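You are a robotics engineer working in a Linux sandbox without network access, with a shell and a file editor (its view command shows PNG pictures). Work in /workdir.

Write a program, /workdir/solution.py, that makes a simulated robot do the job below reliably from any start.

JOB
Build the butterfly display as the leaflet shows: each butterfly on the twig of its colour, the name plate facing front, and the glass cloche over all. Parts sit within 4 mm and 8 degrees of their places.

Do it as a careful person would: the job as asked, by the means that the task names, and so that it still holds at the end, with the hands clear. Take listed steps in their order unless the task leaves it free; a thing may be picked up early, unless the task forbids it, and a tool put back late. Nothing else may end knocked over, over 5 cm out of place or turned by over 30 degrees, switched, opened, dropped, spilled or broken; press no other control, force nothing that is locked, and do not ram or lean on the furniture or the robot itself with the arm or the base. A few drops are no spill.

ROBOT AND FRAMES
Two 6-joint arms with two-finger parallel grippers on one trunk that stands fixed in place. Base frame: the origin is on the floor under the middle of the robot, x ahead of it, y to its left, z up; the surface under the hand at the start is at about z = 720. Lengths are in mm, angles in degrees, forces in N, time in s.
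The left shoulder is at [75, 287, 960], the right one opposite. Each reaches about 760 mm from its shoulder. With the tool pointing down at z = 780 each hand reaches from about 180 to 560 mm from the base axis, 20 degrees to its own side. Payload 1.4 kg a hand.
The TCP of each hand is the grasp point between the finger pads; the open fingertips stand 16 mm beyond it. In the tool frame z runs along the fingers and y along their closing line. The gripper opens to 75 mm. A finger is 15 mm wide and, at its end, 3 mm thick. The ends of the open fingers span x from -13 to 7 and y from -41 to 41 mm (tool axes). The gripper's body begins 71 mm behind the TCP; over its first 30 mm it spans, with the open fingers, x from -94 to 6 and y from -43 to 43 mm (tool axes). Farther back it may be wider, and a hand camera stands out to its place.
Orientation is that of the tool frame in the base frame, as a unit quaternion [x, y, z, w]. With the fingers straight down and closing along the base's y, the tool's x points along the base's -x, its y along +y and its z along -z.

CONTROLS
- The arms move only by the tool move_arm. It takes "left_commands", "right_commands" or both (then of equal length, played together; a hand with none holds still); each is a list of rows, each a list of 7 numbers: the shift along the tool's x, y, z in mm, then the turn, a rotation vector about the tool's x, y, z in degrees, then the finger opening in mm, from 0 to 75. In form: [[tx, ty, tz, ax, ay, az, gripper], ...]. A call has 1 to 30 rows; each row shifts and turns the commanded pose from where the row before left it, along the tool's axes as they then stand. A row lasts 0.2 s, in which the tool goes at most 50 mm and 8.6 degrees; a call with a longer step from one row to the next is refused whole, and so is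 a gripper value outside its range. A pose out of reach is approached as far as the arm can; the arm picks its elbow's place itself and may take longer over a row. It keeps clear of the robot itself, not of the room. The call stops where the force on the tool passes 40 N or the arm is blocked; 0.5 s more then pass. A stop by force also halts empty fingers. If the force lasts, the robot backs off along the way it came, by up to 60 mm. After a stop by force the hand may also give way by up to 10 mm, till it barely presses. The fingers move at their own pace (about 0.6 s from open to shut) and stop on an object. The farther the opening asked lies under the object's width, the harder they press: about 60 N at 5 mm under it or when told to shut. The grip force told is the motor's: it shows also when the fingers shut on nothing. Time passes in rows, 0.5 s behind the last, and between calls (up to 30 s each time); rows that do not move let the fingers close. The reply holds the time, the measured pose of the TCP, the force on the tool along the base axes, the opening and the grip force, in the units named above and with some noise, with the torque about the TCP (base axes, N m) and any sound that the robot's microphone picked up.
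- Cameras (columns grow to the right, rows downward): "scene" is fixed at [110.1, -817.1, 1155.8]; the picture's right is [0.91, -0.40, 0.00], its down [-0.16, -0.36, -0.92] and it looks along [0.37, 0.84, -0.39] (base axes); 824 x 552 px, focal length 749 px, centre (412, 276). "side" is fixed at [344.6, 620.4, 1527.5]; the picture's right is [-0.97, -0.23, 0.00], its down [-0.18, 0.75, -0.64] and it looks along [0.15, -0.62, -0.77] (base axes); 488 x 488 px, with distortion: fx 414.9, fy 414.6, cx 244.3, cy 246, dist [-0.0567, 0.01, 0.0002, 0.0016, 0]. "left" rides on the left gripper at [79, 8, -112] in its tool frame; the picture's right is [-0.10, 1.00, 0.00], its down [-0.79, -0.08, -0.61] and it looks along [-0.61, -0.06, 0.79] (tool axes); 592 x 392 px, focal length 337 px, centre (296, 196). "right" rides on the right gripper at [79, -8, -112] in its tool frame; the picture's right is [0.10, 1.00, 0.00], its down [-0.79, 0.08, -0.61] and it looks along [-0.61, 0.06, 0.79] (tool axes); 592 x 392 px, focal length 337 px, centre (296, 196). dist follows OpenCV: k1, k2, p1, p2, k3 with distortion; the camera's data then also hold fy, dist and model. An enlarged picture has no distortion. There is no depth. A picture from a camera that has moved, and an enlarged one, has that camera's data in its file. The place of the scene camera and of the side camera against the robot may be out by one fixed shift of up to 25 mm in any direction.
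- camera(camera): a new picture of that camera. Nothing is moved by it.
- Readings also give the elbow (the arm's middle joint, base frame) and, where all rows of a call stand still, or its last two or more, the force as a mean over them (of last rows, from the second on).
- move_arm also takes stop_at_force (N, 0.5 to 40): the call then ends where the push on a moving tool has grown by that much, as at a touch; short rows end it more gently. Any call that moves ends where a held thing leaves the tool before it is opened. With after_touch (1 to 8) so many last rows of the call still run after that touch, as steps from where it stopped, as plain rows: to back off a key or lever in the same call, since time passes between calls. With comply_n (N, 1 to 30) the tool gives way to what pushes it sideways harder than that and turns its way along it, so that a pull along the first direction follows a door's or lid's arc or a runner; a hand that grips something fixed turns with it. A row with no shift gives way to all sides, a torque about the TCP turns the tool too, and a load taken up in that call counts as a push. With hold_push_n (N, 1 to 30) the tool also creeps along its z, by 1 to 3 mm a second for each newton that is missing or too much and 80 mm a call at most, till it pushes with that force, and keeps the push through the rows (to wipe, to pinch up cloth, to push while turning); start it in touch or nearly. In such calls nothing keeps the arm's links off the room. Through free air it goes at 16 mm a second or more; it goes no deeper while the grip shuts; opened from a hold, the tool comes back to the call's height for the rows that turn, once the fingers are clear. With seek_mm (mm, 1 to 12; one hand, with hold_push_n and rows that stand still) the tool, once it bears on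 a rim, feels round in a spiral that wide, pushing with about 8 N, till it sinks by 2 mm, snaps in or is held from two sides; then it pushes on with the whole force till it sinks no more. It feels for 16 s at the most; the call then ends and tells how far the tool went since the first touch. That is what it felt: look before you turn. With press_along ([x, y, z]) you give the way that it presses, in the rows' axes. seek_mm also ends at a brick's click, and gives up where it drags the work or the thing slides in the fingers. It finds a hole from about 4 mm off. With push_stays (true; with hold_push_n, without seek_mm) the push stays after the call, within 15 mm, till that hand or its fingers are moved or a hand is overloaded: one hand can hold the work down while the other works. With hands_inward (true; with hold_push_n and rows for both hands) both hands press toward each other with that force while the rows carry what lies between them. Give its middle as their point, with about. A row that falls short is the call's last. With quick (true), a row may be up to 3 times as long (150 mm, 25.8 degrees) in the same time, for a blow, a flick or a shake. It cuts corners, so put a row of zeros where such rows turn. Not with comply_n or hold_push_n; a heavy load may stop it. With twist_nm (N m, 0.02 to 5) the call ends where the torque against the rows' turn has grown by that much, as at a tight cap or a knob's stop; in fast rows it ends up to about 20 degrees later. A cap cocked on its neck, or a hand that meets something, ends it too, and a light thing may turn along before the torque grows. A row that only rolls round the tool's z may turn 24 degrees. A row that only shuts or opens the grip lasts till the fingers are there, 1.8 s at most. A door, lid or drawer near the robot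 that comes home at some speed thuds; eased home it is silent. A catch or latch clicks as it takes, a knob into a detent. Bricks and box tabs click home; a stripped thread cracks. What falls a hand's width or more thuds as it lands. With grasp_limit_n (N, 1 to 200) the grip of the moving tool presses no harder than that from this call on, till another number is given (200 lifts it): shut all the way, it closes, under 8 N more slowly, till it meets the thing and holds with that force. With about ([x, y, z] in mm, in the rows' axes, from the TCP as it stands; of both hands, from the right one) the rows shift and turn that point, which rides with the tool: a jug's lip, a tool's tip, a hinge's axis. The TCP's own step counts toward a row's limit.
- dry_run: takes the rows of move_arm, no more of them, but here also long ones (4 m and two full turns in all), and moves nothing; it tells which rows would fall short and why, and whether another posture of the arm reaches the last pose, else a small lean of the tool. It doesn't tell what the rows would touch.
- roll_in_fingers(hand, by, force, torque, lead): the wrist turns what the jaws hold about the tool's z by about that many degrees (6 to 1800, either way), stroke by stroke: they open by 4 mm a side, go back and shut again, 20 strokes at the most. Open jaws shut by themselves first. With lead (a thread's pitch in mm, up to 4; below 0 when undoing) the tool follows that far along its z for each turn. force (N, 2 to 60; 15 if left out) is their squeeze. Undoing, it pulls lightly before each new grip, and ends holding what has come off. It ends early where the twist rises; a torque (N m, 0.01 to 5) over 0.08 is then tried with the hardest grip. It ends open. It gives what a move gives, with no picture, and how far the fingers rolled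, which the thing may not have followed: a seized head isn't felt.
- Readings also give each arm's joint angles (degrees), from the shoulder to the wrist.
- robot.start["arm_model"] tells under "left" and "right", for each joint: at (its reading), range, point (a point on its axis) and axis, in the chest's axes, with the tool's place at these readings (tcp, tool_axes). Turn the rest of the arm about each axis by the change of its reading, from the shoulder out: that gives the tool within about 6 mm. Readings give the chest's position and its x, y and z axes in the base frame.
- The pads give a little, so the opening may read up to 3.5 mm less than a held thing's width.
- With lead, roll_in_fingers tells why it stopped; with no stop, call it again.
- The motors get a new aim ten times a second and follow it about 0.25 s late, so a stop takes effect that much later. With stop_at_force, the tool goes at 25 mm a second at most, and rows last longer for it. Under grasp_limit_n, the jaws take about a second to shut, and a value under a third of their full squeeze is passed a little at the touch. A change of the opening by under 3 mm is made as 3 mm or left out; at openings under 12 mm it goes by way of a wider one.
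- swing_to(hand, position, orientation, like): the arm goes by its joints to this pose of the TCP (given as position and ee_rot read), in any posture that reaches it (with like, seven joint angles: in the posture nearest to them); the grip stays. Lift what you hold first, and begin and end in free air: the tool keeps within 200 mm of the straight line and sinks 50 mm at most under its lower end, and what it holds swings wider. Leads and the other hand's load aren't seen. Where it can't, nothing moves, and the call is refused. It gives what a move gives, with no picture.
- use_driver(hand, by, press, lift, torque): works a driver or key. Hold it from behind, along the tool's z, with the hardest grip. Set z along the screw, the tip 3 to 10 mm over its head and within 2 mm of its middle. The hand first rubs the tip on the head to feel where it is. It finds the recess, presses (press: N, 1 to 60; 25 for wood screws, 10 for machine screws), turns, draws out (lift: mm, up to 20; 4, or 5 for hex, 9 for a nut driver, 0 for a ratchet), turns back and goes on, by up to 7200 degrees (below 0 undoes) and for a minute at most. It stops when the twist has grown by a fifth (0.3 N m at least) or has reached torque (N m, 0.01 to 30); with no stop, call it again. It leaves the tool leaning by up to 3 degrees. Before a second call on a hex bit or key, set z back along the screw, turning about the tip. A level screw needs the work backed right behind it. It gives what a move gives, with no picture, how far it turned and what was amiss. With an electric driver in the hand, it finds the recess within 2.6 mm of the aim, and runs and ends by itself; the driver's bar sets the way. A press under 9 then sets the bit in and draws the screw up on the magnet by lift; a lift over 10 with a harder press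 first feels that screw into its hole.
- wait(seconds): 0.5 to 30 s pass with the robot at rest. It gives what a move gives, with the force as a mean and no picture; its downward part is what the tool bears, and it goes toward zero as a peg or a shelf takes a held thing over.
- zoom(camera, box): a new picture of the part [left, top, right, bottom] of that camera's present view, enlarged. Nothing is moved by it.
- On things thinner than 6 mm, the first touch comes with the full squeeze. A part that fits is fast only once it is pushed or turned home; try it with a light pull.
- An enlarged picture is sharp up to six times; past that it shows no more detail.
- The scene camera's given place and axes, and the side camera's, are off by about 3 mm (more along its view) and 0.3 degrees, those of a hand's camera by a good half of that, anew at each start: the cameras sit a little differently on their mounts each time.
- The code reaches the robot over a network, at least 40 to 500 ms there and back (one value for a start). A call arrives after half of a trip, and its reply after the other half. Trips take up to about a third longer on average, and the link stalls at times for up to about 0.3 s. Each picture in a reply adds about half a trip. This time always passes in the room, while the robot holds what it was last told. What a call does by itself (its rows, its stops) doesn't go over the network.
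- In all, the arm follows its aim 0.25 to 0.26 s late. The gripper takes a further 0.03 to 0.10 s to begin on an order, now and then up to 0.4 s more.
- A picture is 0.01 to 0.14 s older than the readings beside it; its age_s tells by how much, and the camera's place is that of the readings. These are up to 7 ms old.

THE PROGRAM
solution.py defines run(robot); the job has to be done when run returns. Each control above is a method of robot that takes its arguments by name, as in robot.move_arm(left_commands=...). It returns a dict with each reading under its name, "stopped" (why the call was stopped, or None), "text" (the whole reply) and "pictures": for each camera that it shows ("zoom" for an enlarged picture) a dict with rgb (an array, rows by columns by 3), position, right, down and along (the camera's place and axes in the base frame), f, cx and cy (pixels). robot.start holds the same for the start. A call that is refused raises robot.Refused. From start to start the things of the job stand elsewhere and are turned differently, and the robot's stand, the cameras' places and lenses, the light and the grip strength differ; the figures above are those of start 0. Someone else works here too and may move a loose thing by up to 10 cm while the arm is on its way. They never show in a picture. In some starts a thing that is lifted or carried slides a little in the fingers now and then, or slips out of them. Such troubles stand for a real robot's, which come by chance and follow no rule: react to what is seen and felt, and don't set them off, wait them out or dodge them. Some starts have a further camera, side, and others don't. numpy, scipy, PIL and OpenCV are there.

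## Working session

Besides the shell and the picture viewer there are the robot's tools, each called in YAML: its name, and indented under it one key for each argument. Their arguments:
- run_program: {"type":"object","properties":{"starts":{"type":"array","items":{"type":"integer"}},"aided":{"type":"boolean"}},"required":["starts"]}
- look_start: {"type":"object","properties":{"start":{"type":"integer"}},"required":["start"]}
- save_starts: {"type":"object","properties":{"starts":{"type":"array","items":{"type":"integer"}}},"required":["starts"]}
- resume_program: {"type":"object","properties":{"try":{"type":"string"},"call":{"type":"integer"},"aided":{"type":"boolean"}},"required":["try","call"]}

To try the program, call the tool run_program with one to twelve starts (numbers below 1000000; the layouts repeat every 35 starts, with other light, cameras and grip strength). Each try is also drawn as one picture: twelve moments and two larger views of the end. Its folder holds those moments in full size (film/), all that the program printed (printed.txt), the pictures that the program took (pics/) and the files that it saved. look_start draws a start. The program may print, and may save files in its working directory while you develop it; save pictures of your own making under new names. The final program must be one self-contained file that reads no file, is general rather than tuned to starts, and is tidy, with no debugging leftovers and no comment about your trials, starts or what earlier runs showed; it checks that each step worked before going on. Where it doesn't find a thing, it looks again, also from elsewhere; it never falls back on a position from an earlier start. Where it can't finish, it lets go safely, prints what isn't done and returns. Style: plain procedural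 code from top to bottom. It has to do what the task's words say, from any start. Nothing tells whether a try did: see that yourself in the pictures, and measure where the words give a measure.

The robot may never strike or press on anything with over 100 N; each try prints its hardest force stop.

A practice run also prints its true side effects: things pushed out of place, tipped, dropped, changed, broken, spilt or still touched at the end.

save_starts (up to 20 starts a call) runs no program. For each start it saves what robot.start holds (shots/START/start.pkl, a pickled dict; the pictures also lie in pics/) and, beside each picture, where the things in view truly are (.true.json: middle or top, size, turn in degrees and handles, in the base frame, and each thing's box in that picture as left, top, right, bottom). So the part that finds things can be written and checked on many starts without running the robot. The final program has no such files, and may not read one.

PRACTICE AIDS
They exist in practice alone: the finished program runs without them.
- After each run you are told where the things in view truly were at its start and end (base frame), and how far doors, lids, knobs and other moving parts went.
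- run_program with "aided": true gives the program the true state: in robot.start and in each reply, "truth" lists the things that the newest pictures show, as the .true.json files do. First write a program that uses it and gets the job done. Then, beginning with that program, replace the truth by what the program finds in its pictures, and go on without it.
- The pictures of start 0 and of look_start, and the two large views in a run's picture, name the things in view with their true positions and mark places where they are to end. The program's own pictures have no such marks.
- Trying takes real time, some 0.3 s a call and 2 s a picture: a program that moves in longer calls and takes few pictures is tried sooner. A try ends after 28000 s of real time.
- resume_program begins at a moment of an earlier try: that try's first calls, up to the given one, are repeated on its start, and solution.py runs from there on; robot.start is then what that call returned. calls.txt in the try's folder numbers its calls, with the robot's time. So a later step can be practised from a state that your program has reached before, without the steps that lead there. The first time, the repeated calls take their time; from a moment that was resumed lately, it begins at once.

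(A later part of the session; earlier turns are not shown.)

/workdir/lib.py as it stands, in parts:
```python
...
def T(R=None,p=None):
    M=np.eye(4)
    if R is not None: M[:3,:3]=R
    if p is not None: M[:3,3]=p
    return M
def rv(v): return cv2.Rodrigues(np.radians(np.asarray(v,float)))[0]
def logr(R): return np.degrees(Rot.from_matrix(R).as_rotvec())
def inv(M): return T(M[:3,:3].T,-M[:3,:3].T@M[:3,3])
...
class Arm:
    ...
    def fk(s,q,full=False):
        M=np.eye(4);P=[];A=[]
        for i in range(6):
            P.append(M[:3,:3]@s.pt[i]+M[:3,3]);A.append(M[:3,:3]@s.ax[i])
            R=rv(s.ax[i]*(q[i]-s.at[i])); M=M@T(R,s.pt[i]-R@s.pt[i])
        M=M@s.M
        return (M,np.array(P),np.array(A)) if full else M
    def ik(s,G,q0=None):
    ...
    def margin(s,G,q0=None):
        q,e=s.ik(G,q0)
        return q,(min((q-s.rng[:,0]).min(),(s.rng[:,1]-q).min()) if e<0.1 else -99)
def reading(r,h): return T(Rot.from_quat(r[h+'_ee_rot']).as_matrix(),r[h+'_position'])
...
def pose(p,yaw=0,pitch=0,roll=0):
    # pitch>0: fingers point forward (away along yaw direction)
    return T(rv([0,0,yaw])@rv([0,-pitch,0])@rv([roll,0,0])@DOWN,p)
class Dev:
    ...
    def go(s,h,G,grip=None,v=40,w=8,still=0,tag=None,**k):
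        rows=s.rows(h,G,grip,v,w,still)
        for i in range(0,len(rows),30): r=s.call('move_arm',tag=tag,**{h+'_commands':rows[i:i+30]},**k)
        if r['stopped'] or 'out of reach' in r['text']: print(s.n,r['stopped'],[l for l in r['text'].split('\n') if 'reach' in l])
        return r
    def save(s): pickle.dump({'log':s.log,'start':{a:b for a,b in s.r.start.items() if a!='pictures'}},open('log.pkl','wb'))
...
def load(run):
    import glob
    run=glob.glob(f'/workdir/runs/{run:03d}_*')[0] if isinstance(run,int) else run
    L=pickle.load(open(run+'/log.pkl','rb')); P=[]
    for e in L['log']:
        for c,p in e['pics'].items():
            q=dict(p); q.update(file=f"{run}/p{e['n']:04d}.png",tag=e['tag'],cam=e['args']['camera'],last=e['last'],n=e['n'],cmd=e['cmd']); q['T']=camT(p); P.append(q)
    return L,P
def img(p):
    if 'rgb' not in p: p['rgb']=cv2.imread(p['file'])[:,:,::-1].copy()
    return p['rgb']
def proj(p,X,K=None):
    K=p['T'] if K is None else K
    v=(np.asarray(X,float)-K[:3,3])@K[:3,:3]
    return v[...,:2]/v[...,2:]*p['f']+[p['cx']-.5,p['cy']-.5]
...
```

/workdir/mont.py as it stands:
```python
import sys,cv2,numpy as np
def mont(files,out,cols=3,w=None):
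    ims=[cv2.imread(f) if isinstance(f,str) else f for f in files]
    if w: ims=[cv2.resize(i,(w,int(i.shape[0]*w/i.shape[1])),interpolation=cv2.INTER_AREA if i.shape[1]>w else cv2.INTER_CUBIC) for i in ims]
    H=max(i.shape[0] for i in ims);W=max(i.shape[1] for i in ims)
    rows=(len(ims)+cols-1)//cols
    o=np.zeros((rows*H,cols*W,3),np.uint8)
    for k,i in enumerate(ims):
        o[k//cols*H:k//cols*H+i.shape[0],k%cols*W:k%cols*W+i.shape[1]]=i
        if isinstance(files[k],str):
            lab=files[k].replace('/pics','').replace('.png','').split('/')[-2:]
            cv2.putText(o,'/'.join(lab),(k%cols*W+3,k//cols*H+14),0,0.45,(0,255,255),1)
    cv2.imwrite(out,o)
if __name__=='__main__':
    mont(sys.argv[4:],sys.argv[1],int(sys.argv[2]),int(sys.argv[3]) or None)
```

View /workdir/v/a.png

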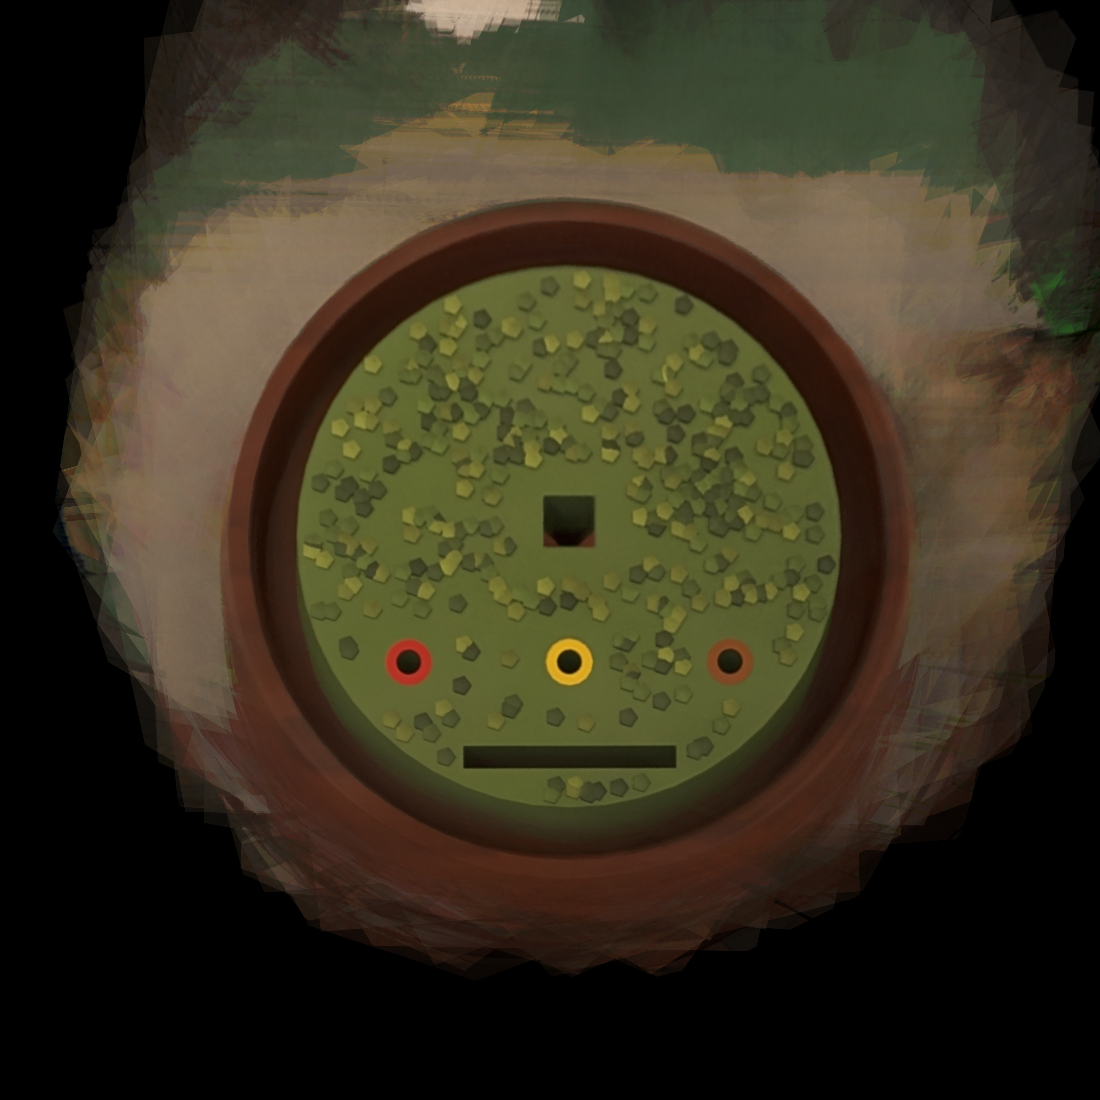

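```bash
cd /workdir; cat > ed.py <<'E'
from lib import *
def circle(c,r,n,col):
    a=np.linspace(0,2*np.pi,n,endpoint=False); N=np.c_[np.cos(a),np.sin(a),0*a]
    return np.c_[np.array(c)+r*N,N,np.tile(col,(n,1))]
def line(a,b,N,n,col):
    t=np.linspace(.12,.88,n)[:,None]
    return np.c_[np.array(a)*(1-t)+np.array(b)*t,np.tile(N,(n,1)),np.tile(col,(n,1))]
def rect(cx,cy,hx,hy,z,nx,ny,col):
    return np.r_[line([cx-hx,cy-hy,z],[cx+hx,cy-hy,z],[0,-1,0],nx,col),line([cx-hx,cy+hy,z],[cx+hx,cy+hy,z],[0,1,0],nx,col),
      line([cx-hx,cy-hy,z],[cx-hx,cy+hy,z],[-1,0,0],ny,col),line([cx+hx,cy-hy,z],[cx+hx,cy+hy,z],[1,0,0],ny,col)]
def basemodel(m):
    R,rx,ry,ro,ri,hx,hh,sx,sl,sw,rz=m
    parts=[circle([0,0,0],R,120,[1,-1,0])]
    for y,c in((ry,[-1,1,0]),(0,[-.7,-.7,0]),(-ry,[-1,1,0])):
        parts+=[circle([rx,y,rz],ro,20,c),circle([rx,y,rz],ri,12,[1,.3,0])]
    parts+=[rect(hx,0,hh,hh,0,6,6,[0,1,0]),rect(sx,0,sw,sl,0,3,20,[0,1,0])]
    return np.concatenate(parts)
M0=np.array([271.5,-126,160.5,23,12.5,14.5,25.7,-221,106.2,11.2,1])*.275
def measure(p,K,E,reach):
    if 'fl' not in p: p['fl']=cv2.GaussianBlur(img(p).astype('f4'),(0,0),.7)
    X,N=E[:,:3],E[:,3:6]; u=proj(p,X,K); t=proj(p,X+.1*np.cross(N,[0,0,1]),K)-u; n=np.c_[t[:,1],-t[:,0]]/np.linalg.norm(t,axis=1)[:,None]
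    n*=np.sign(((proj(p,X+.1*N,K)-u)*n).sum(1))[:,None]
    s=np.arange(-reach-1,reach+1.1,.5); q=(u[:,None]+s[None,:,None]*n[:,None]).astype('f4')
    pr=(cv2.remap(p['fl'],q[...,0],q[...,1],cv2.INTER_CUBIC,borderMode=cv2.BORDER_REPLICATE)*E[:,None,6:9]).sum(2)
    g=pr[:,2:]-pr[:,:-2]; k=g[:,1:-1].argmax(1)+1; i=np.arange(len(k)); a,b,c=g[i,k-1],g[i,k],g[i,k+1]
    off=s[k+1]+.25*(a-c)/np.minimum(a-2*b+c,-1e-6)
    H,W=p['fl'].shape[:2]
    ok=(b>3)&(b>=a)&(b>=c)&(u>2).all(1)&(u<[W-3,H-3]).all(1)
    ok[:120]&=((X[:120]-K[:3,3])*N[:120]).sum(1)>0
    return u+off[:,None]*n,n,ok
def dpose(x): return T(rv(x[3:]),x[:3])
def fitpose(p,K,E,reaches=(6,4,2,2)):
    for reach in reaches:
        u,n,ok=measure(p,K,E,reach)
        f=lambda x:((proj(p,E[ok,:3],dpose(x)@K)-u[ok])*n[ok]).sum(1)
        for it in range(3):
            r=f(np.zeros(6)); Jm=np.array([(f(np.eye(6)[i]*1e-3)-r)*1e3 for i in range(6)]).T; w=1/(1+(r/(reach*.15))**2)
            A=Jm.T@(Jm*w[:,None]); K=dpose(-np.linalg.solve(A+1e-6*np.eye(6),Jm.T@(w*r)))@K
    return K,np.median(np.abs(r)),(np.abs(r)<.7).sum(),A
if __name__=='__main__':
    L,P=load(6); S=pickle.load(open('sfm6.pkl','rb')); m=M0.copy()
    for p in P:
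        K=S[p['n'] if p['n'] in S else p['n']+1].copy(); K[:3,3]-=[(550-536)*.2,(550-569)*.2,0]; K[:3,3]*=.275/.2; p['K']=K
    for rnd in range(4):
        E=basemodel(m)
        for p in P: p['K'],p['e'],p['in'],p['A']=fitpose(p,p['K'],E)
        Z=[p for p in P if 'calz' in p['tag'] and p['in']>120]; A=0;b=0
        for p in Z:
            u,n,ok=measure(p,p['K'],E,2)
            f=lambda x:((proj(p,basemodel(m+x[6:])[ok,:3],dpose(x[:6])@p['K'])-u[ok])*n[ok]).sum(1)
            r=f(np.zeros(17)); Jm=np.array([(f(np.eye(17)[i]*1e-3)-r)*1e3 for i in range(17)]).T; w=1/np.sqrt(1+(r/.3)**2); Jm*=w[:,None]; r=r*w
            Q=Jm[:,6:]-Jm[:,:6]@np.linalg.lstsq(Jm[:,:6],Jm[:,6:],rcond=None)[0]; A=A+Q.T@Q; b=b+Q.T@r
        A[2,2]+=1e9; m-=np.linalg.solve(A,b); print(m,len(Z),np.median([p['e'] for p in Z]))
    print([int(p['in']) for p in P])
    print(np.array([np.r_[(inv(a['K'])@b['K'])[:3,3],logr((inv(a['K'])@b['K'])[:3,:3])] for a,b in zip(P[::2],P[1::2])]).std(0))
    pickle.dump({p['n']:(p['K'],p['in']) for p in P},open('ed6.pkl','wb'))
E
time python3 ed.py
cat > kin.py <<'E'
from ed import *
from scipy.optimize import least_squares
L,P=load(6); S=pickle.load(open('ed6.pkl','rb'))
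for h in('right','left'):
    a=Arm(L['start'],h); Z=[p for p in P if p['tag']=='calz'+h and S[p['n']][1]>130]
    Cs=[inv(reading(p['last'],h))@p['T'] for p in Z]; C=T(Rot.from_matrix([c[:3,:3] for c in Cs]).mean().as_matrix(),np.mean([c[:3,3] for c in Cs],0))
    Q=np.array([a.ik(p['T']@inv(C),[0,30,90,40,90,0])[0] for p in Z]); Qc=np.array([a.ik(p['cmd'][h],q)[0] for p,q in zip(Z,Q)])
    def torque(q):
        M,Pt,A=a.fk(q,True); g=np.array([0,0,-9.81]); coms=[((Pt[1]+Pt[2])/2,1.5,1),((Pt[2]+Pt[3])/2,1.0,2),(Pt[4],.45,3),(Pt[5],.4,4),(M[:3,:3]@[-40,0,-90]+M[:3,3],.6,5)]
        return np.array([sum(A[i]@np.cross(c-Pt[i],m*g) for c,m,j in coms if j>=i)/1000 for i in range(6)])
    TQ=np.array([torque(q) for q in Q])
    def res(x,mode):
        out=[]
        for p,q,tq in zip(Z,Q,TQ):
            K=S[p['n']][0].copy(); K[:3,3]*=1+x[0]/100; K=T(rv([0,0,x[4]]),np.array([496,-50,765])+x[1:4])@K
            dq=x[5:11]+(x[17:23]*tq if mode>0 else 0)+(x[23:29]*np.tanh(tq/.1) if mode>1 else 0)
            F=a.fk(q+dq)@C@dpose(x[11:17]); 
            # error at the viewed point, and angle
            D=F@inv(K); b=np.array([496,-50,765.]); out.append(np.r_[D[:3,:3]@b+D[:3,3]-b,logr(D[:3,:3])*3])
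        return np.r_[np.ravel(out),x[11:14]/1.5*.3,x[14:17]/.2*.3,x[1:5]*[.5,.5,.1,1],x[17:]*.1]
    for mode in(0,1,2):
        r=least_squares(res,np.zeros(29),args=(mode,)); e=r.fun[:6*len(Z)].reshape(-1,6); x=r.x
        print(h,mode,len(Z),'rms',e.std(0)/[1,1,1,3,3,3],'scale',x[0].round(2),'base',x[1:5],'\n   off',x[5:11],'cam',x[11:17],'\n   flex',x[17:23],x[23:29])
    print(np.c_[Q,TQ[:,1:],e/[1,1,1,3,3,3]].round(1)[:8])
E
python3 kin.py
```

```text
[ 74.93 -34.89  44.14   6.32   3.4    4.03   7.07 -61.04  29.25   3.09   0.19] 42 0.16657049505158952
[ 75.01 -34.95  44.14   6.33   3.39   4.04   7.08 -61.12  29.26   3.1    0.17] 42 0.10990424391541688
[ 75.04 -34.96  44.14   6.33   3.39   4.05   7.08 -61.13  29.26   3.1    0.16] 42 0.10623267450794392
[ 75.05 -34.97  44.14   6.33   3.39   4.05   7.08 -61.14  29.26   3.1    0.16] 42 0.10361751372910119
[226, 205, 234, 229, 233, 229, 234, 230, 216, 215, 228, 224, 231, 230, 230, 230, 234, 234, 232, 234, 231, 226, 232, 231, 234, 229, 236, 230, 232, 230, 223, 230, 222, 229, 220, 232, 223, 226, 234, 232, 223, 223, 223, 212, 236, 233, 191, 190, 234, 233, 235, 235, 233, 235, 234, 233, 236, 234, 34, 27, 234, 232, 234, 232, 234, 231, 232, 231, 234, 232, 234, 232, 235, 234, 230, 231, 234, 230, 233, 229, 235, 234, 235, 233, 51, 37, 231, 231]
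[1.14 1.86 9.43 0.51 0.19 0.23]
right 0 22 rms [0.3  0.65 0.32 0.11 0.08 0.13] scale -2.33 base [ 2.5   1.5  -2.77 -0.18] 
   off [-0.32  0.1   0.69 -1.46 -0.88 -0.2 ] cam [ 2.06 -0.21 -2.49 -0.15 -0.12 -0.19] 
   flex [0. 0. 0. 0. 0. 0.] [0. 0. 0. 0. 0. 0.]
right 1 22 rms [0.31 0.63 0.32 0.07 0.1  0.12] scale -2.3 base [ 1.32  0.88 -1.96 -0.24] 
   off [-0.31 -0.72  0.88 -1.38 -0.86 -0.13] cam [ 2.16 -0.77 -2.07 -0.18 -0.12 -0.2 ] 
   flex [0.   0.05 0.01 0.22 0.53 5.31] [0. 0. 0. 0. 0. 0.]
right 2 22 rms [0.31 0.61 0.33 0.07 0.1  0.1 ] scale -2.32 base [ 1.33  0.88 -2.32 -0.24] 
   off [-0.31 -0.66  0.96 -2.96 -0.86 -0.12] cam [ 2.21 -0.92 -1.99 -0.18 -0.12 -0.2 ] 
   flex [-0.    0.04 -0.01  0.19 -0.05  0.19] [ 0.   -0.   -0.    1.57  0.11  1.87]
[[ 33.4  53.   44.   81.   99.5 -50.8  11.6   5.    0.2  -0.1   0.    0.4  -0.3  -0.   -0.1   0.1   0.2]
 [ 36.   46.8  49.9  80.8 102.3 -29.1  11.1   5.    0.2  -0.1   0.    0.   -0.    0.3  -0.    0.1   0.1]
 [ 42.   29.9  77.3  65.3 108.1  -3.7   9.3   5.2   0.4  -0.2   0.    0.1  -0.    0.3   0.1   0.1  -0. ]
 [ 34.6  37.7  61.9  75.4  98.   -0.   10.2   5.1   0.3  -0.1   0.    0.1  -0.6  -0.    0.1   0.1  -0. ]
 [ 38.2  49.2  49.7  72.9 105.4  24.1  11.5   5.2   0.4  -0.1   0.   -0.2   0.6   0.1   0.    0.2   0.1]
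 [ 26.2  49.4  59.6  65.1  85.2  47.5  11.4   5.1   0.3   0.1  -0.   -0.2   0.4   0.5   0.1   0.2  -0. ]
 [ 24.   28.3  77.3  60.3  82.9  31.5   9.3   5.4   0.5   0.1  -0.   -0.1   0.    0.1  -0.    0.1   0.1]
 [ 40.2  18.5  94.9  47.8 104.7  25.8   8.1   5.4   0.7  -0.1   0.    0.    0.4   0.2   0.1   0.    0. ]]
left 0 20 rms [0.55 0.68 0.51 0.14 0.1  0.16] scale -2.92 base [-0.35  0.43  2.97 -0.22] 
   off [-1.    0.48 -0.29  1.27 -1.52 -0.29] cam [-0.41  2.57 -0.21 -0.01  0.11  0.11] 
   flex [0. 0. 0. 0. 0. 0.] [0. 0. 0. 0. 0. 0.]
left 1 20 rms [0.57 0.66 0.49 0.11 0.11 0.14] scale -2.97 base [-0.46  0.48  1.28 -0.24] 
   off [-0.99  0.22 -0.41  1.2  -1.51 -0.3 ] cam [-0.4   0.75  1.42 -0.1   0.12  0.11] 
   flex [ 0.    0.01  0.03  0.29  0.69 -1.26] [0. 0. 0. 0. 0. 0.]
left 2 20 rms [0.57 0.66 0.51 0.1  0.11 0.14] scale -3.01 base [-0.42  0.45  1.29 -0.23] 
   off [-0.99  0.2  -0.4   1.22 -1.51 -0.29] cam [-0.39  0.7   1.6  -0.09  0.12  0.12] 
   flex [-0.    0.02  0.03  0.3   0.33 -0.04] [ 0.   -0.    0.   -0.03  0.08 -0.47]
[[ 31.9  41.7  69.8  49.8  79.5  32.6  11.    5.5   0.7   0.1  -0.   -0.7  -0.9  -0.5  -0.1   0.2  -0.2]
 [ 37.7  43.   76.3  34.1  95.9  45.6  11.2   5.5   0.9  -0.   -0.   -0.2  -0.2  -0.2  -0.    0.1  -0.1]
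 [ 50.1  33.8  80.3  45.7 110.8  47.8  10.1   5.4   0.7  -0.2  -0.    0.2  -0.6   0.6  -0.    0.2  -0. ]
 [ 64.2  31.2  93.3  40.5 127.7  57.4   9.4   5.1   0.6  -0.3   0.    0.7   0.4   1.5   0.    0.3   0.2]
 [ 46.6   9.4 127.7   4.5 102.5  15.2   6.5   5.2   1.1  -0.1  -0.   -0.1   0.    0.1   0.1   0.1   0.1]
 [ 45.   13.1 121.9   7.1 101.2  -1.4   7.1   5.2   1.1  -0.1   0.    0.7   0.8  -0.2   0.1   0.1   0.2]
 [ 44.1  18.6 112.1  14.8 100.1  -6.9   8.    5.4   1.   -0.1   0.    1.    0.9  -0.1   0.1   0.1   0.2]
 [ 35.8  17.6 105.2  24.1  85.  -28.    8.1   5.6   1.    0.    0.    0.6   0.6  -0.   -0.1  -0.    0.1]]
real	0m4.729s
user	0m4.460s
sys	0m0.301s
```

```bash
cd /workdir; python3 - <<'E'
import re
s=open('ed.py').read()
s=s.replace("M0=np.array([271.5,-126,160.5,23,12.5,14.5,25.7,-221,106.2,11.2,1])*.275","M0=np.array([73.1,-34.06,43,6.17,3.3,3.95,6.9,-59.55,28.5,3.02,.16])").replace("*=.275/.2","*=.275*.9742/.2")
open('ed.py','w').write(s)
E
python3 ed.py | head -4; cat > kin.py <<'E'
from ed import *
from scipy.optimize import least_squares
import sys
L,P=load(6); S=pickle.load(open('ed6.pkl','rb'))
for h in('right','left'):
    a=Arm(L['start'],h); Zall=[p for p in P if p['tag']=='calz'+h]
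    Cs=[inv(reading(p['last'],h))@p['T'] for p in Zall]; C=T(Rot.from_matrix([c[:3,:3] for c in Cs]).mean().as_matrix(),np.mean([c[:3,3] for c in Cs],0))
    Q=np.array([a.ik(p['T']@inv(C),[0,30,90,40,90,0])[0] for p in Zall]); DQ=np.diff(np.r_[[a.at],Q],axis=0)
    ok=np.array([S[p['n']][1]>130 for p in Zall]); Z=[p for p,o in zip(Zall,ok) if o];Q=Q[ok];DQ=DQ[ok]
    Qc=np.array([a.ik(p['cmd'][h],q)[0] for p,q in zip(Z,Q)])
    def torque(q):
        M,Pt,A=a.fk(q,True); g=np.array([0,0,-9.81]); coms=[((Pt[1]+Pt[2])/2,1.5,1),((Pt[2]+Pt[3])/2,1.0,2),(Pt[4],.45,3),(Pt[5],.4,4),(M[:3,:3]@[-40,0,-90]+M[:3,3],.6,5)]
        return np.array([sum(A[i]@np.cross(c-Pt[i],m*g) for c,m,j in coms if j>=i)/1000 for i in range(6)])
    TQ=np.array([torque(q) for q in Q])
    def res(x,mode):
        out=[]
        for p,q,tq,dq_,qc in zip(Z,Q,TQ,DQ,Qc):
            K=S[p['n']][0].copy(); K[:3,3]*=1+x[0]/100; K=T(rv([0,0,x[4]]),np.array([496,-50,765])+x[1:4])@K
            dq=x[5:11]+x[17:23]*tq
            if mode==1: dq=dq+x[23:29]*np.sign(dq_)
            if mode==2: dq=dq+x[23:29]*(qc-q)
            if mode==3: dq=dq+x[23:29]*(q-Q.mean(0))/50
            if mode==4: dq=dq+x[23:29]*(q-Q.mean(0))/50+x[29:35]*((q-Q.mean(0))/50)**2
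            F=a.fk(q+dq)@C@dpose(x[11:17]); 
            D=F@inv(K); b=np.array([496,-50,765.]); out.append(np.r_[D[:3,:3]@b+D[:3,3]-b,logr(D[:3,:3])*3])
        return np.r_[np.ravel(out),x[11:14]/1.5*.3,x[14:17]/.2*.3,x[1:5]*[.5,.5,.1,1],x[17:]*.3]
    for mode in(0,1,2,3,4):
        r=least_squares(res,np.zeros(35),args=(mode,)); e=r.fun[:6*len(Z)].reshape(-1,6); x=r.x
        print(h,mode,len(Z),'rms',e.std(0)/[1,1,1,3,3,3],'scale',x[0].round(2),'base',x[1:5],'\n   off',x[5:11],'cam',x[11:17],'\n   flex',x[17:23],x[23:29],x[29:])
E
python3 kin.py
```

```text
[ 73.12 -34.07  43.     6.17   3.3    3.95   6.9  -59.56  28.51   3.02   0.16] 42 0.10697678286026223
[ 73.12 -34.07  43.     6.16   3.3    3.95   6.9  -59.56  28.51   3.02   0.16] 42 0.1043740074575084
[ 73.13 -34.07  43.     6.17   3.3    3.95   6.9  -59.57  28.51   3.02   0.16] 42 0.10622438516963856
[ 73.13 -34.07  43.     6.17   3.3    3.95   6.9  -59.56  28.51   3.02   0.16] 42 0.10639600599623558
right 0 22 rms [0.31 0.63 0.33 0.06 0.1  0.13] scale 0.27 base [ 1.38  0.9  -1.85 -0.23] 
   off [-0.31 -0.73  0.88 -1.39 -0.86 -0.14] cam [ 2.15 -0.71 -2.06 -0.17 -0.12 -0.19] 
   flex [-0.    0.05  0.01  0.22  0.51  0.76] [0. 0. 0. 0. 0. 0.] [0. 0. 0. 0. 0. 0.]
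right 1 22 rms [0.2  0.3  0.34 0.05 0.09 0.08] scale -0.03 base [ 1.65  1.09 -0.09 -0.27] 
   off [-0.28 -0.7   0.53 -1.2  -0.84 -0.09] cam [ 2.08  0.15 -1.62 -0.19 -0.13 -0.2 ] 
   flex [0.   0.05 0.03 0.21 0.54 0.36] [-0.1  -0.01 -0.01  0.   -0.04 -0.01] [0. 0. 0. 0. 0. 0.]
right 2 22 rms [0.31 0.61 0.3  0.06 0.1  0.11] scale 0.39 base [ 1.33  0.88 -1.35 -0.23] 
   off [-0.3  -0.81  0.85 -1.34 -0.85 -0.14] cam [ 2.11 -0.36 -2.36 -0.17 -0.12 -0.19] 
   flex [0.   0.05 0.02 0.23 0.52 0.62] [-0.17  0.    0.05  0.07 -0.07 -0.03] [0. 0. 0. 0. 0. 0.]
right 3 22 rms [0.36 0.59 0.33 0.07 0.08 0.09] scale -0.72 base [ 0.79  0.54  0.38 -0.19] 
   off [-0.31 -0.01  0.69 -1.28 -0.83 -0.19] cam [ 2.07  0.35 -1.63 -0.15 -0.11 -0.19] 
   flex [ 0.   -0.03  0.05 -0.16  1.87 -0.05] [-0.4  -0.14 -0.56 -0.55  0.62 -0.16] [0. 0. 0. 0. 0. 0.]
right 4 22 rms [0.32 0.56 0.34 0.06 0.08 0.09] scale -0.94 base [ 0.7   0.48  0.37 -0.17] 
   off [-0.29 -0.27  1.14 -1.38 -0.84 -0.2 ] cam [ 2.01  0.22 -0.93 -0.14 -0.11 -0.18] 
   flex [ 0.   -0.01 -0.02 -0.04  2.11 -0.05] [-0.34 -0.37 -0.64 -0.55  0.76 -0.16] [-0.4  -0.07  0.06 -0.09  0.17 -0.  ]
left 0 20 rms [0.56 0.66 0.5  0.11 0.11 0.14] scale -0.42 base [-0.46  0.48  1.35 -0.24] 
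   off [-0.99  0.22 -0.41  1.2  -1.51 -0.3 ] cam [-0.42  0.78  1.39 -0.1   0.12  0.12] 
   flex [ 0.    0.01  0.03  0.27  0.68 -0.16] [0. 0. 0. 0. 0. 0.] [0. 0. 0. 0. 0. 0.]
left 1 20 rms [0.41 0.51 0.48 0.1  0.1  0.11] scale -0.34 base [-0.5   0.5   1.78 -0.19] 
   off [-0.96  0.18 -0.45  1.25 -1.47 -0.22] cam [-0.43  0.98  0.88 -0.15  0.13  0.12] 
   flex [-0.    0.02  0.02  0.35  0.98 -0.27] [-0.04 -0.03  0.    0.01  0.06  0.02] [0. 0. 0. 0. 0. 0.]
left 2 20 rms [0.43 0.62 0.48 0.11 0.1  0.1 ] scale -0.38 base [-0.76  0.72  2.74 -0.19] 
   off [-0.97 -0.03  0.02  1.3  -1.46 -0.22] cam [-0.34  1.13  1.21 -0.12  0.11  0.11] 
   flex [ 0.    0.02 -0.05  0.37  0.74 -0.31] [-0.19 -0.08 -0.09 -0.    0.09  0.25] [0. 0. 0. 0. 0. 0.]
left 3 20 rms [0.55 0.63 0.51 0.1  0.11 0.13] scale 0.11 base [-0.14  0.23  0.17 -0.24] 
   off [-0.99  0.69 -0.89  1.13 -1.5  -0.31] cam [-0.37  0.45  0.97 -0.15  0.12  0.11] 
   flex [ 0.   -0.03  0.12  0.41 -2.03  0.1 ] [ 0.15  0.59  0.34  0.35 -1.28  0.04] [0. 0. 0. 0. 0. 0.]
left 4 20 rms [0.58 0.59 0.46 0.09 0.11 0.12] scale 0.08 base [-0.02  0.1  -0.01 -0.18] 
   off [-0.98  1.58 -1.01  1.13 -1.44 -0.28] cam [-0.42  0.32  1.19 -0.16  0.13  0.13] 
   flex [-0.   -0.12  0.13  0.51 -1.89  0.14] [ 0.17  1.07  0.36  0.4  -1.21  0.04] [ 0.14 -0.41  0.15 -0.28 -0.22  0.08]
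```

```bash
cd /workdir
cat >> lib.py <<'E'
FLEX=np.array([0,.03,.02,.27,.6,0])
def torque(a,q):
    M,Pt,A=a.fk(q,True); g=np.array([0,0,-9.81]); coms=[((Pt[1]+Pt[2])/2,1.5,1),((Pt[2]+Pt[3])/2,1.0,2),(Pt[4],.45,3),(Pt[5],.4,4),(M[:3,:3]@[-40,0,-90]+M[:3,3],.6,5)]
    return np.array([sum(A[i]@np.cross(c-Pt[i],m*g) for c,m,j in coms if j>=i)/1000 for i in range(6)])
Q0=[0,30,90,40,90,0]
def dpose(x): return T(rv(x[3:]),x[:3])
def qof(a,last):
    return a.ik(reading(last,a.h),np.array(last[a.h+'_joint angles'])[J])[0]
def truetool(a,cal,last):
    q=qof(a,last); return a.fk(q+cal[a.h]['off']+FLEX*torque(a,q))
def truecam(a,cal,p):
    q=a.ik(p['T']@inv(cal[a.h]['C0']),np.array(p['last'][a.h+'_joint angles'])[J])[0]
    return a.fk(q+cal[a.h]['off']+FLEX*torque(a,q))@cal[a.h]['C']
def _got(s,h,G,settle=0,**k):
    a=s.arm[h]; q,m=a.margin(G,Q0)
    if m<1: print('skip',k.get('tag'),q); return False
    R=a.fk(q-s.cal[h]['off']-FLEX*torque(a,q)); s.go(h,R,**k)
    for i in range(settle):
        e=R[:3,3]-reading(s.last,h)[:3,3]
        if np.linalg.norm(e)<.6: break
        C=s.cmd[h].copy(); C[:3,3]+=e*.8; s.go(h,C)
    return True
def _tshot(s,h,pt,z,tag=None):
    a=s.arm[h]; K=truetool(a,s.cal,s.last)@s.cal[h]['C']
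    return s.shot(h,(reading(s.last,h)@s.cal[h]['C0']@inv(K)@np.r_[pt,1])[:3],z,tag)
Dev.got=_got; Dev.tshot=_tshot
E
cat > cal0.py <<'E'
from ed import *
from scipy.optimize import least_squares
L,P=load(6); S=pickle.load(open('ed6.pkl','rb')); D={}; cal={}
for h in('right','left'):
    a=Arm(L['start'],h); Z=[p for p in P if p['tag']=='calz'+h and S[p['n']][1]>130]
    Cs=[inv(reading(p['last'],h))@p['T'] for p in Z]; C=T(Rot.from_matrix([c[:3,:3] for c in Cs]).mean().as_matrix(),np.mean([c[:3,3] for c in Cs],0))
    Q=np.array([a.ik(p['T']@inv(C),Q0)[0] for p in Z]); D[h]=(a,Z,C,Q+[FLEX*torque(a,q) for q in Q])
def res(x):
    out=[]; B=T(rv([0,0,x[3]]),np.array([496,-50,765])+x[:3])
    for k,h in enumerate(D):
        a,Z,C,Q=D[h]; y=x[4+12*k:16+12*k]
        for p,q in zip(Z,Q):
            E=inv(B)@a.fk(q+y[:6])@C@dpose(y[6:])@inv(S[p['n']][0]); out+=[*E[:3,3],*logr(E[:3,:3])*4]
        out+=[*y[6:9]*.3,*y[9:]*2]
    return np.r_[out,x[:4]*[3,3,1,3]]
r=least_squares(res,np.zeros(28)); x=r.x; print(x,r.fun.std())
for k,h in enumerate(D): y=x[4+12*k:16+12*k]; cal[h]=dict(off=y[:6],C0=D[h][2],C=D[h][2]@dpose(y[6:]))
cal['B']=T(rv([0,0,x[3]]),np.array([496,-50,765])+x[:3])
pickle.dump(cal,open('cal0.pkl','wb'))
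E
python3 cal0.py
cat > solution.py <<'E'
import sys; sys.path.insert(0,'/workdir')
from lib import *
def run(robot):
    d=Dev(robot); d.cal=pickle.load(open('/workdir/cal0.pkl','rb'))
    def views(h,tag,pt,lst,z,up=None,row=120):
        for dist,az,pitch in lst:
            G=d.look(h,pt,dist,az,pitch,row)
            if up:
                U=G.copy(); U[2,3]=max(up,U[2,3]); C=d.cmd[h].copy(); C[2,3]=max(up,C[2,3]); d.go(h,C); d.got(h,U)
            if d.got(h,G,tag=tag): d.tshot(h,pt,z,tag)
    d.go('left',pose([260,400,1000],0,10))
    h='right'
    views(h,'bf',[399,-429,768],[(200,0,0),(200,0,30),(200,0,50),(200,-40,35),(200,-80,20),(200,40,35),(200,85,30)],3.3,850)
    views(h,'plate',[356,-49,750],[(200,60,35),(200,30,30),(200,0,0),(200,0,25),(200,90,10)],3,850)
    views(h,'leaf',[760,100,830],[(330,30,50)],1.5,900)
    d.go(h,pose([300,-400,980],0,10))
    h='left'
    views(h,'toad',[363,394,750],[(190,0,-10),(190,0,45),(190,30,45)],4,850)
    views(h,'cone',[348,285,750],[(190,0,-10),(190,0,35),(190,-50,40)],4,850)
    views(h,'snail',[435,267,744],[(190,0,0),(220,-10,40),(200,-40,40)],4.5,850)
    views(h,'upper',[336,126,764],[(220,0,-15),(220,-20,20),(220,-40,45),(220,-70,35),(220,-100,10)],2,870)
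    views(h,'lower',[428,141,764],[(220,0,-15),(220,-20,15),(250,-45,40),(230,-80,30),(220,-100,0)],1.7,870)
    d.go(h,pose([300,300,960],0,20))
    views(h,'cloche',[570,300,850],[(400,0,30),(400,0,50),(400,20,40)],1.1,None,130)
    d.save()
E
```

```text
[ 0.25  0.33 -0.31 -0.19 -0.32 -0.79  0.86 -1.22 -0.86 -0.17  2.18 -0.66 -1.81 -0.21 -0.09 -0.2  -1.01  0.2  -0.29  1.   -1.46 -0.27 -0.48  0.76  0.54 -0.08  0.09  0.1 ] 0.5506052024731453
```

run_program:
  starts: [0]
  aided: true

```text
start 0: the program ran to its end; ended at 158 s after 131 calls; force stops 0; side effects: none; picture: runs/007_start0/film.png
truly, at the start (base frame, mm): round cloche base middle [496.0, -50.0, 747.0], turned -90.0 degrees; lower branch middle [428.0, 141.0, 765.0], turned -90.0 degrees; blue butterfly middle [474.0, -310.0, 763.0], turned -90.0 degrees; orange butterfly middle [549.0, -340.0, 763.0], turned -90.0 degrees; white butterfly middle [399.0, -354.0, 763.0], turned -90.0 degrees; green butterfly middle [550.0, -190.0, 763.0], turned -90.0 degrees; upper branch middle [336.0, 126.0, 764.0], turned -72.0 degrees; yellow butterfly middle [399.0, -429.0, 763.0], turned -90.0 degrees; red butterfly middle [550.0, -265.0, 763.0], turned -90.0 degrees; pink butterfly middle [399.0, -279.0, 763.0], turned -90.0 degrees; teal butterfly middle [474.0, -385.0, 763.0], turned -90.0 degrees; purple butterfly middle [475.0, -235.0, 763.0], turned -90.0 degrees; snail shell middle [435.0, 267.0, 744.0], turned -57.0 degrees; toadstool middle [363.0, 394.0, 750.0], turned -180.0 degrees; fir cone middle [348.0, 285.0, 751.0], turned 143.0 degrees; butterfly name plate middle [356.0, -49.0, 748.0], turned -90.0 degrees
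truly, at the end (base frame, mm): round cloche base middle [496.0, -50.0, 747.0], turned -90.0 degrees; lower branch middle [428.0, 141.0, 765.0], turned -90.0 degrees; blue butterfly middle [474.0, -310.0, 763.0], turned -90.0 degrees; orange butterfly middle [549.0, -340.0, 763.0], turned -90.0 degrees; white butterfly middle [399.0, -354.0, 763.0], turned -90.0 degrees; green butterfly middle [550.0, -190.0, 763.0], turned -90.0 degrees; upper branch middle [336.0, 126.0, 764.0], turned -72.0 degrees; yellow butterfly middle [399.0, -429.0, 763.0], turned -90.0 degrees; red butterfly middle [550.0, -265.0, 763.0], turned -90.0 degrees; pink butterfly middle [400.0, -279.0, 763.0], turned -90.0 degrees; teal butterfly middle [474.0, -385.0, 763.0], turned -90.0 degrees; purple butterfly middle [475.0, -235.0, 763.0], turned -90.0 degrees; snail shell middle [435.0, 267.0, 744.0], turned -57.0 degrees; toadstool middle [363.0, 394.0, 750.0], turned -180.0 degrees; fir cone middle [348.0, 285.0, 751.0], turned 143.0 degrees; butterfly name plate middle [356.0, -49.0, 748.0], turned -90.0 degrees
skip None [ -32.76   36.19   87.45   71.41   63.74 -121.29]
skip bf [ -32.76   38.32   90.02   66.71   63.74 -121.29]
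70 None ["left hand out of reach, approached as far as the arm can: row 2 (row 2: the arm would meet the robot's body; short by 22.0 mm and 0.0 degrees)"]
98 None ["left hand out of reach, approached as far as the arm can: row 2 (row 2: the arm would meet the robot's body; short by 8.0 mm and 0.0 degrees)"]
skip None [18.6  62.96 38.37 92.92 85.27 18.  ]
skip lower [18.6  62.91 42.68 88.66 85.27 18.  ]
```

```bash
cd /workdir; d=$(ls -d runs/* | tail -1); echo $d; python3 - <<'E'
from lib import *
from mont import mont
L,P=load(7)
print([(p['n'],p['tag']) for p in P])
f=lambda Z:[img(p)[::-1,::-1,::-1].copy() for p in Z]
mont(f(P[:12]),'v/a.png',3); mont(f(P[12:24]),'v/b.png',3); mont(f(P[24:]),'v/c.png',3)
E
```

```text
runs/007_start0
[(5, 'bf'), (9, 'bf'), (13, 'bf'), (17, 'bf'), (21, 'bf'), (25, 'bf'), (30, 'plate'), (34, 'plate'), (38, 'plate'), (42, 'plate'), (46, 'plate'), (50, 'leaf'), (55, 'toad'), (59, 'toad'), (63, 'toad'), (67, 'cone'), (71, 'cone'), (75, 'cone'), (79, 'snail'), (83, 'snail'), (87, 'snail'), (91, 'upper'), (95, 'upper'), (99, 'upper'), (103, 'upper'), (107, 'upper'), (112, 'lower'), (116, 'lower'), (120, 'lower'), (124, 'lower'), (127, 'cloche'), (129, 'cloche'), (131, 'cloche')]
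```

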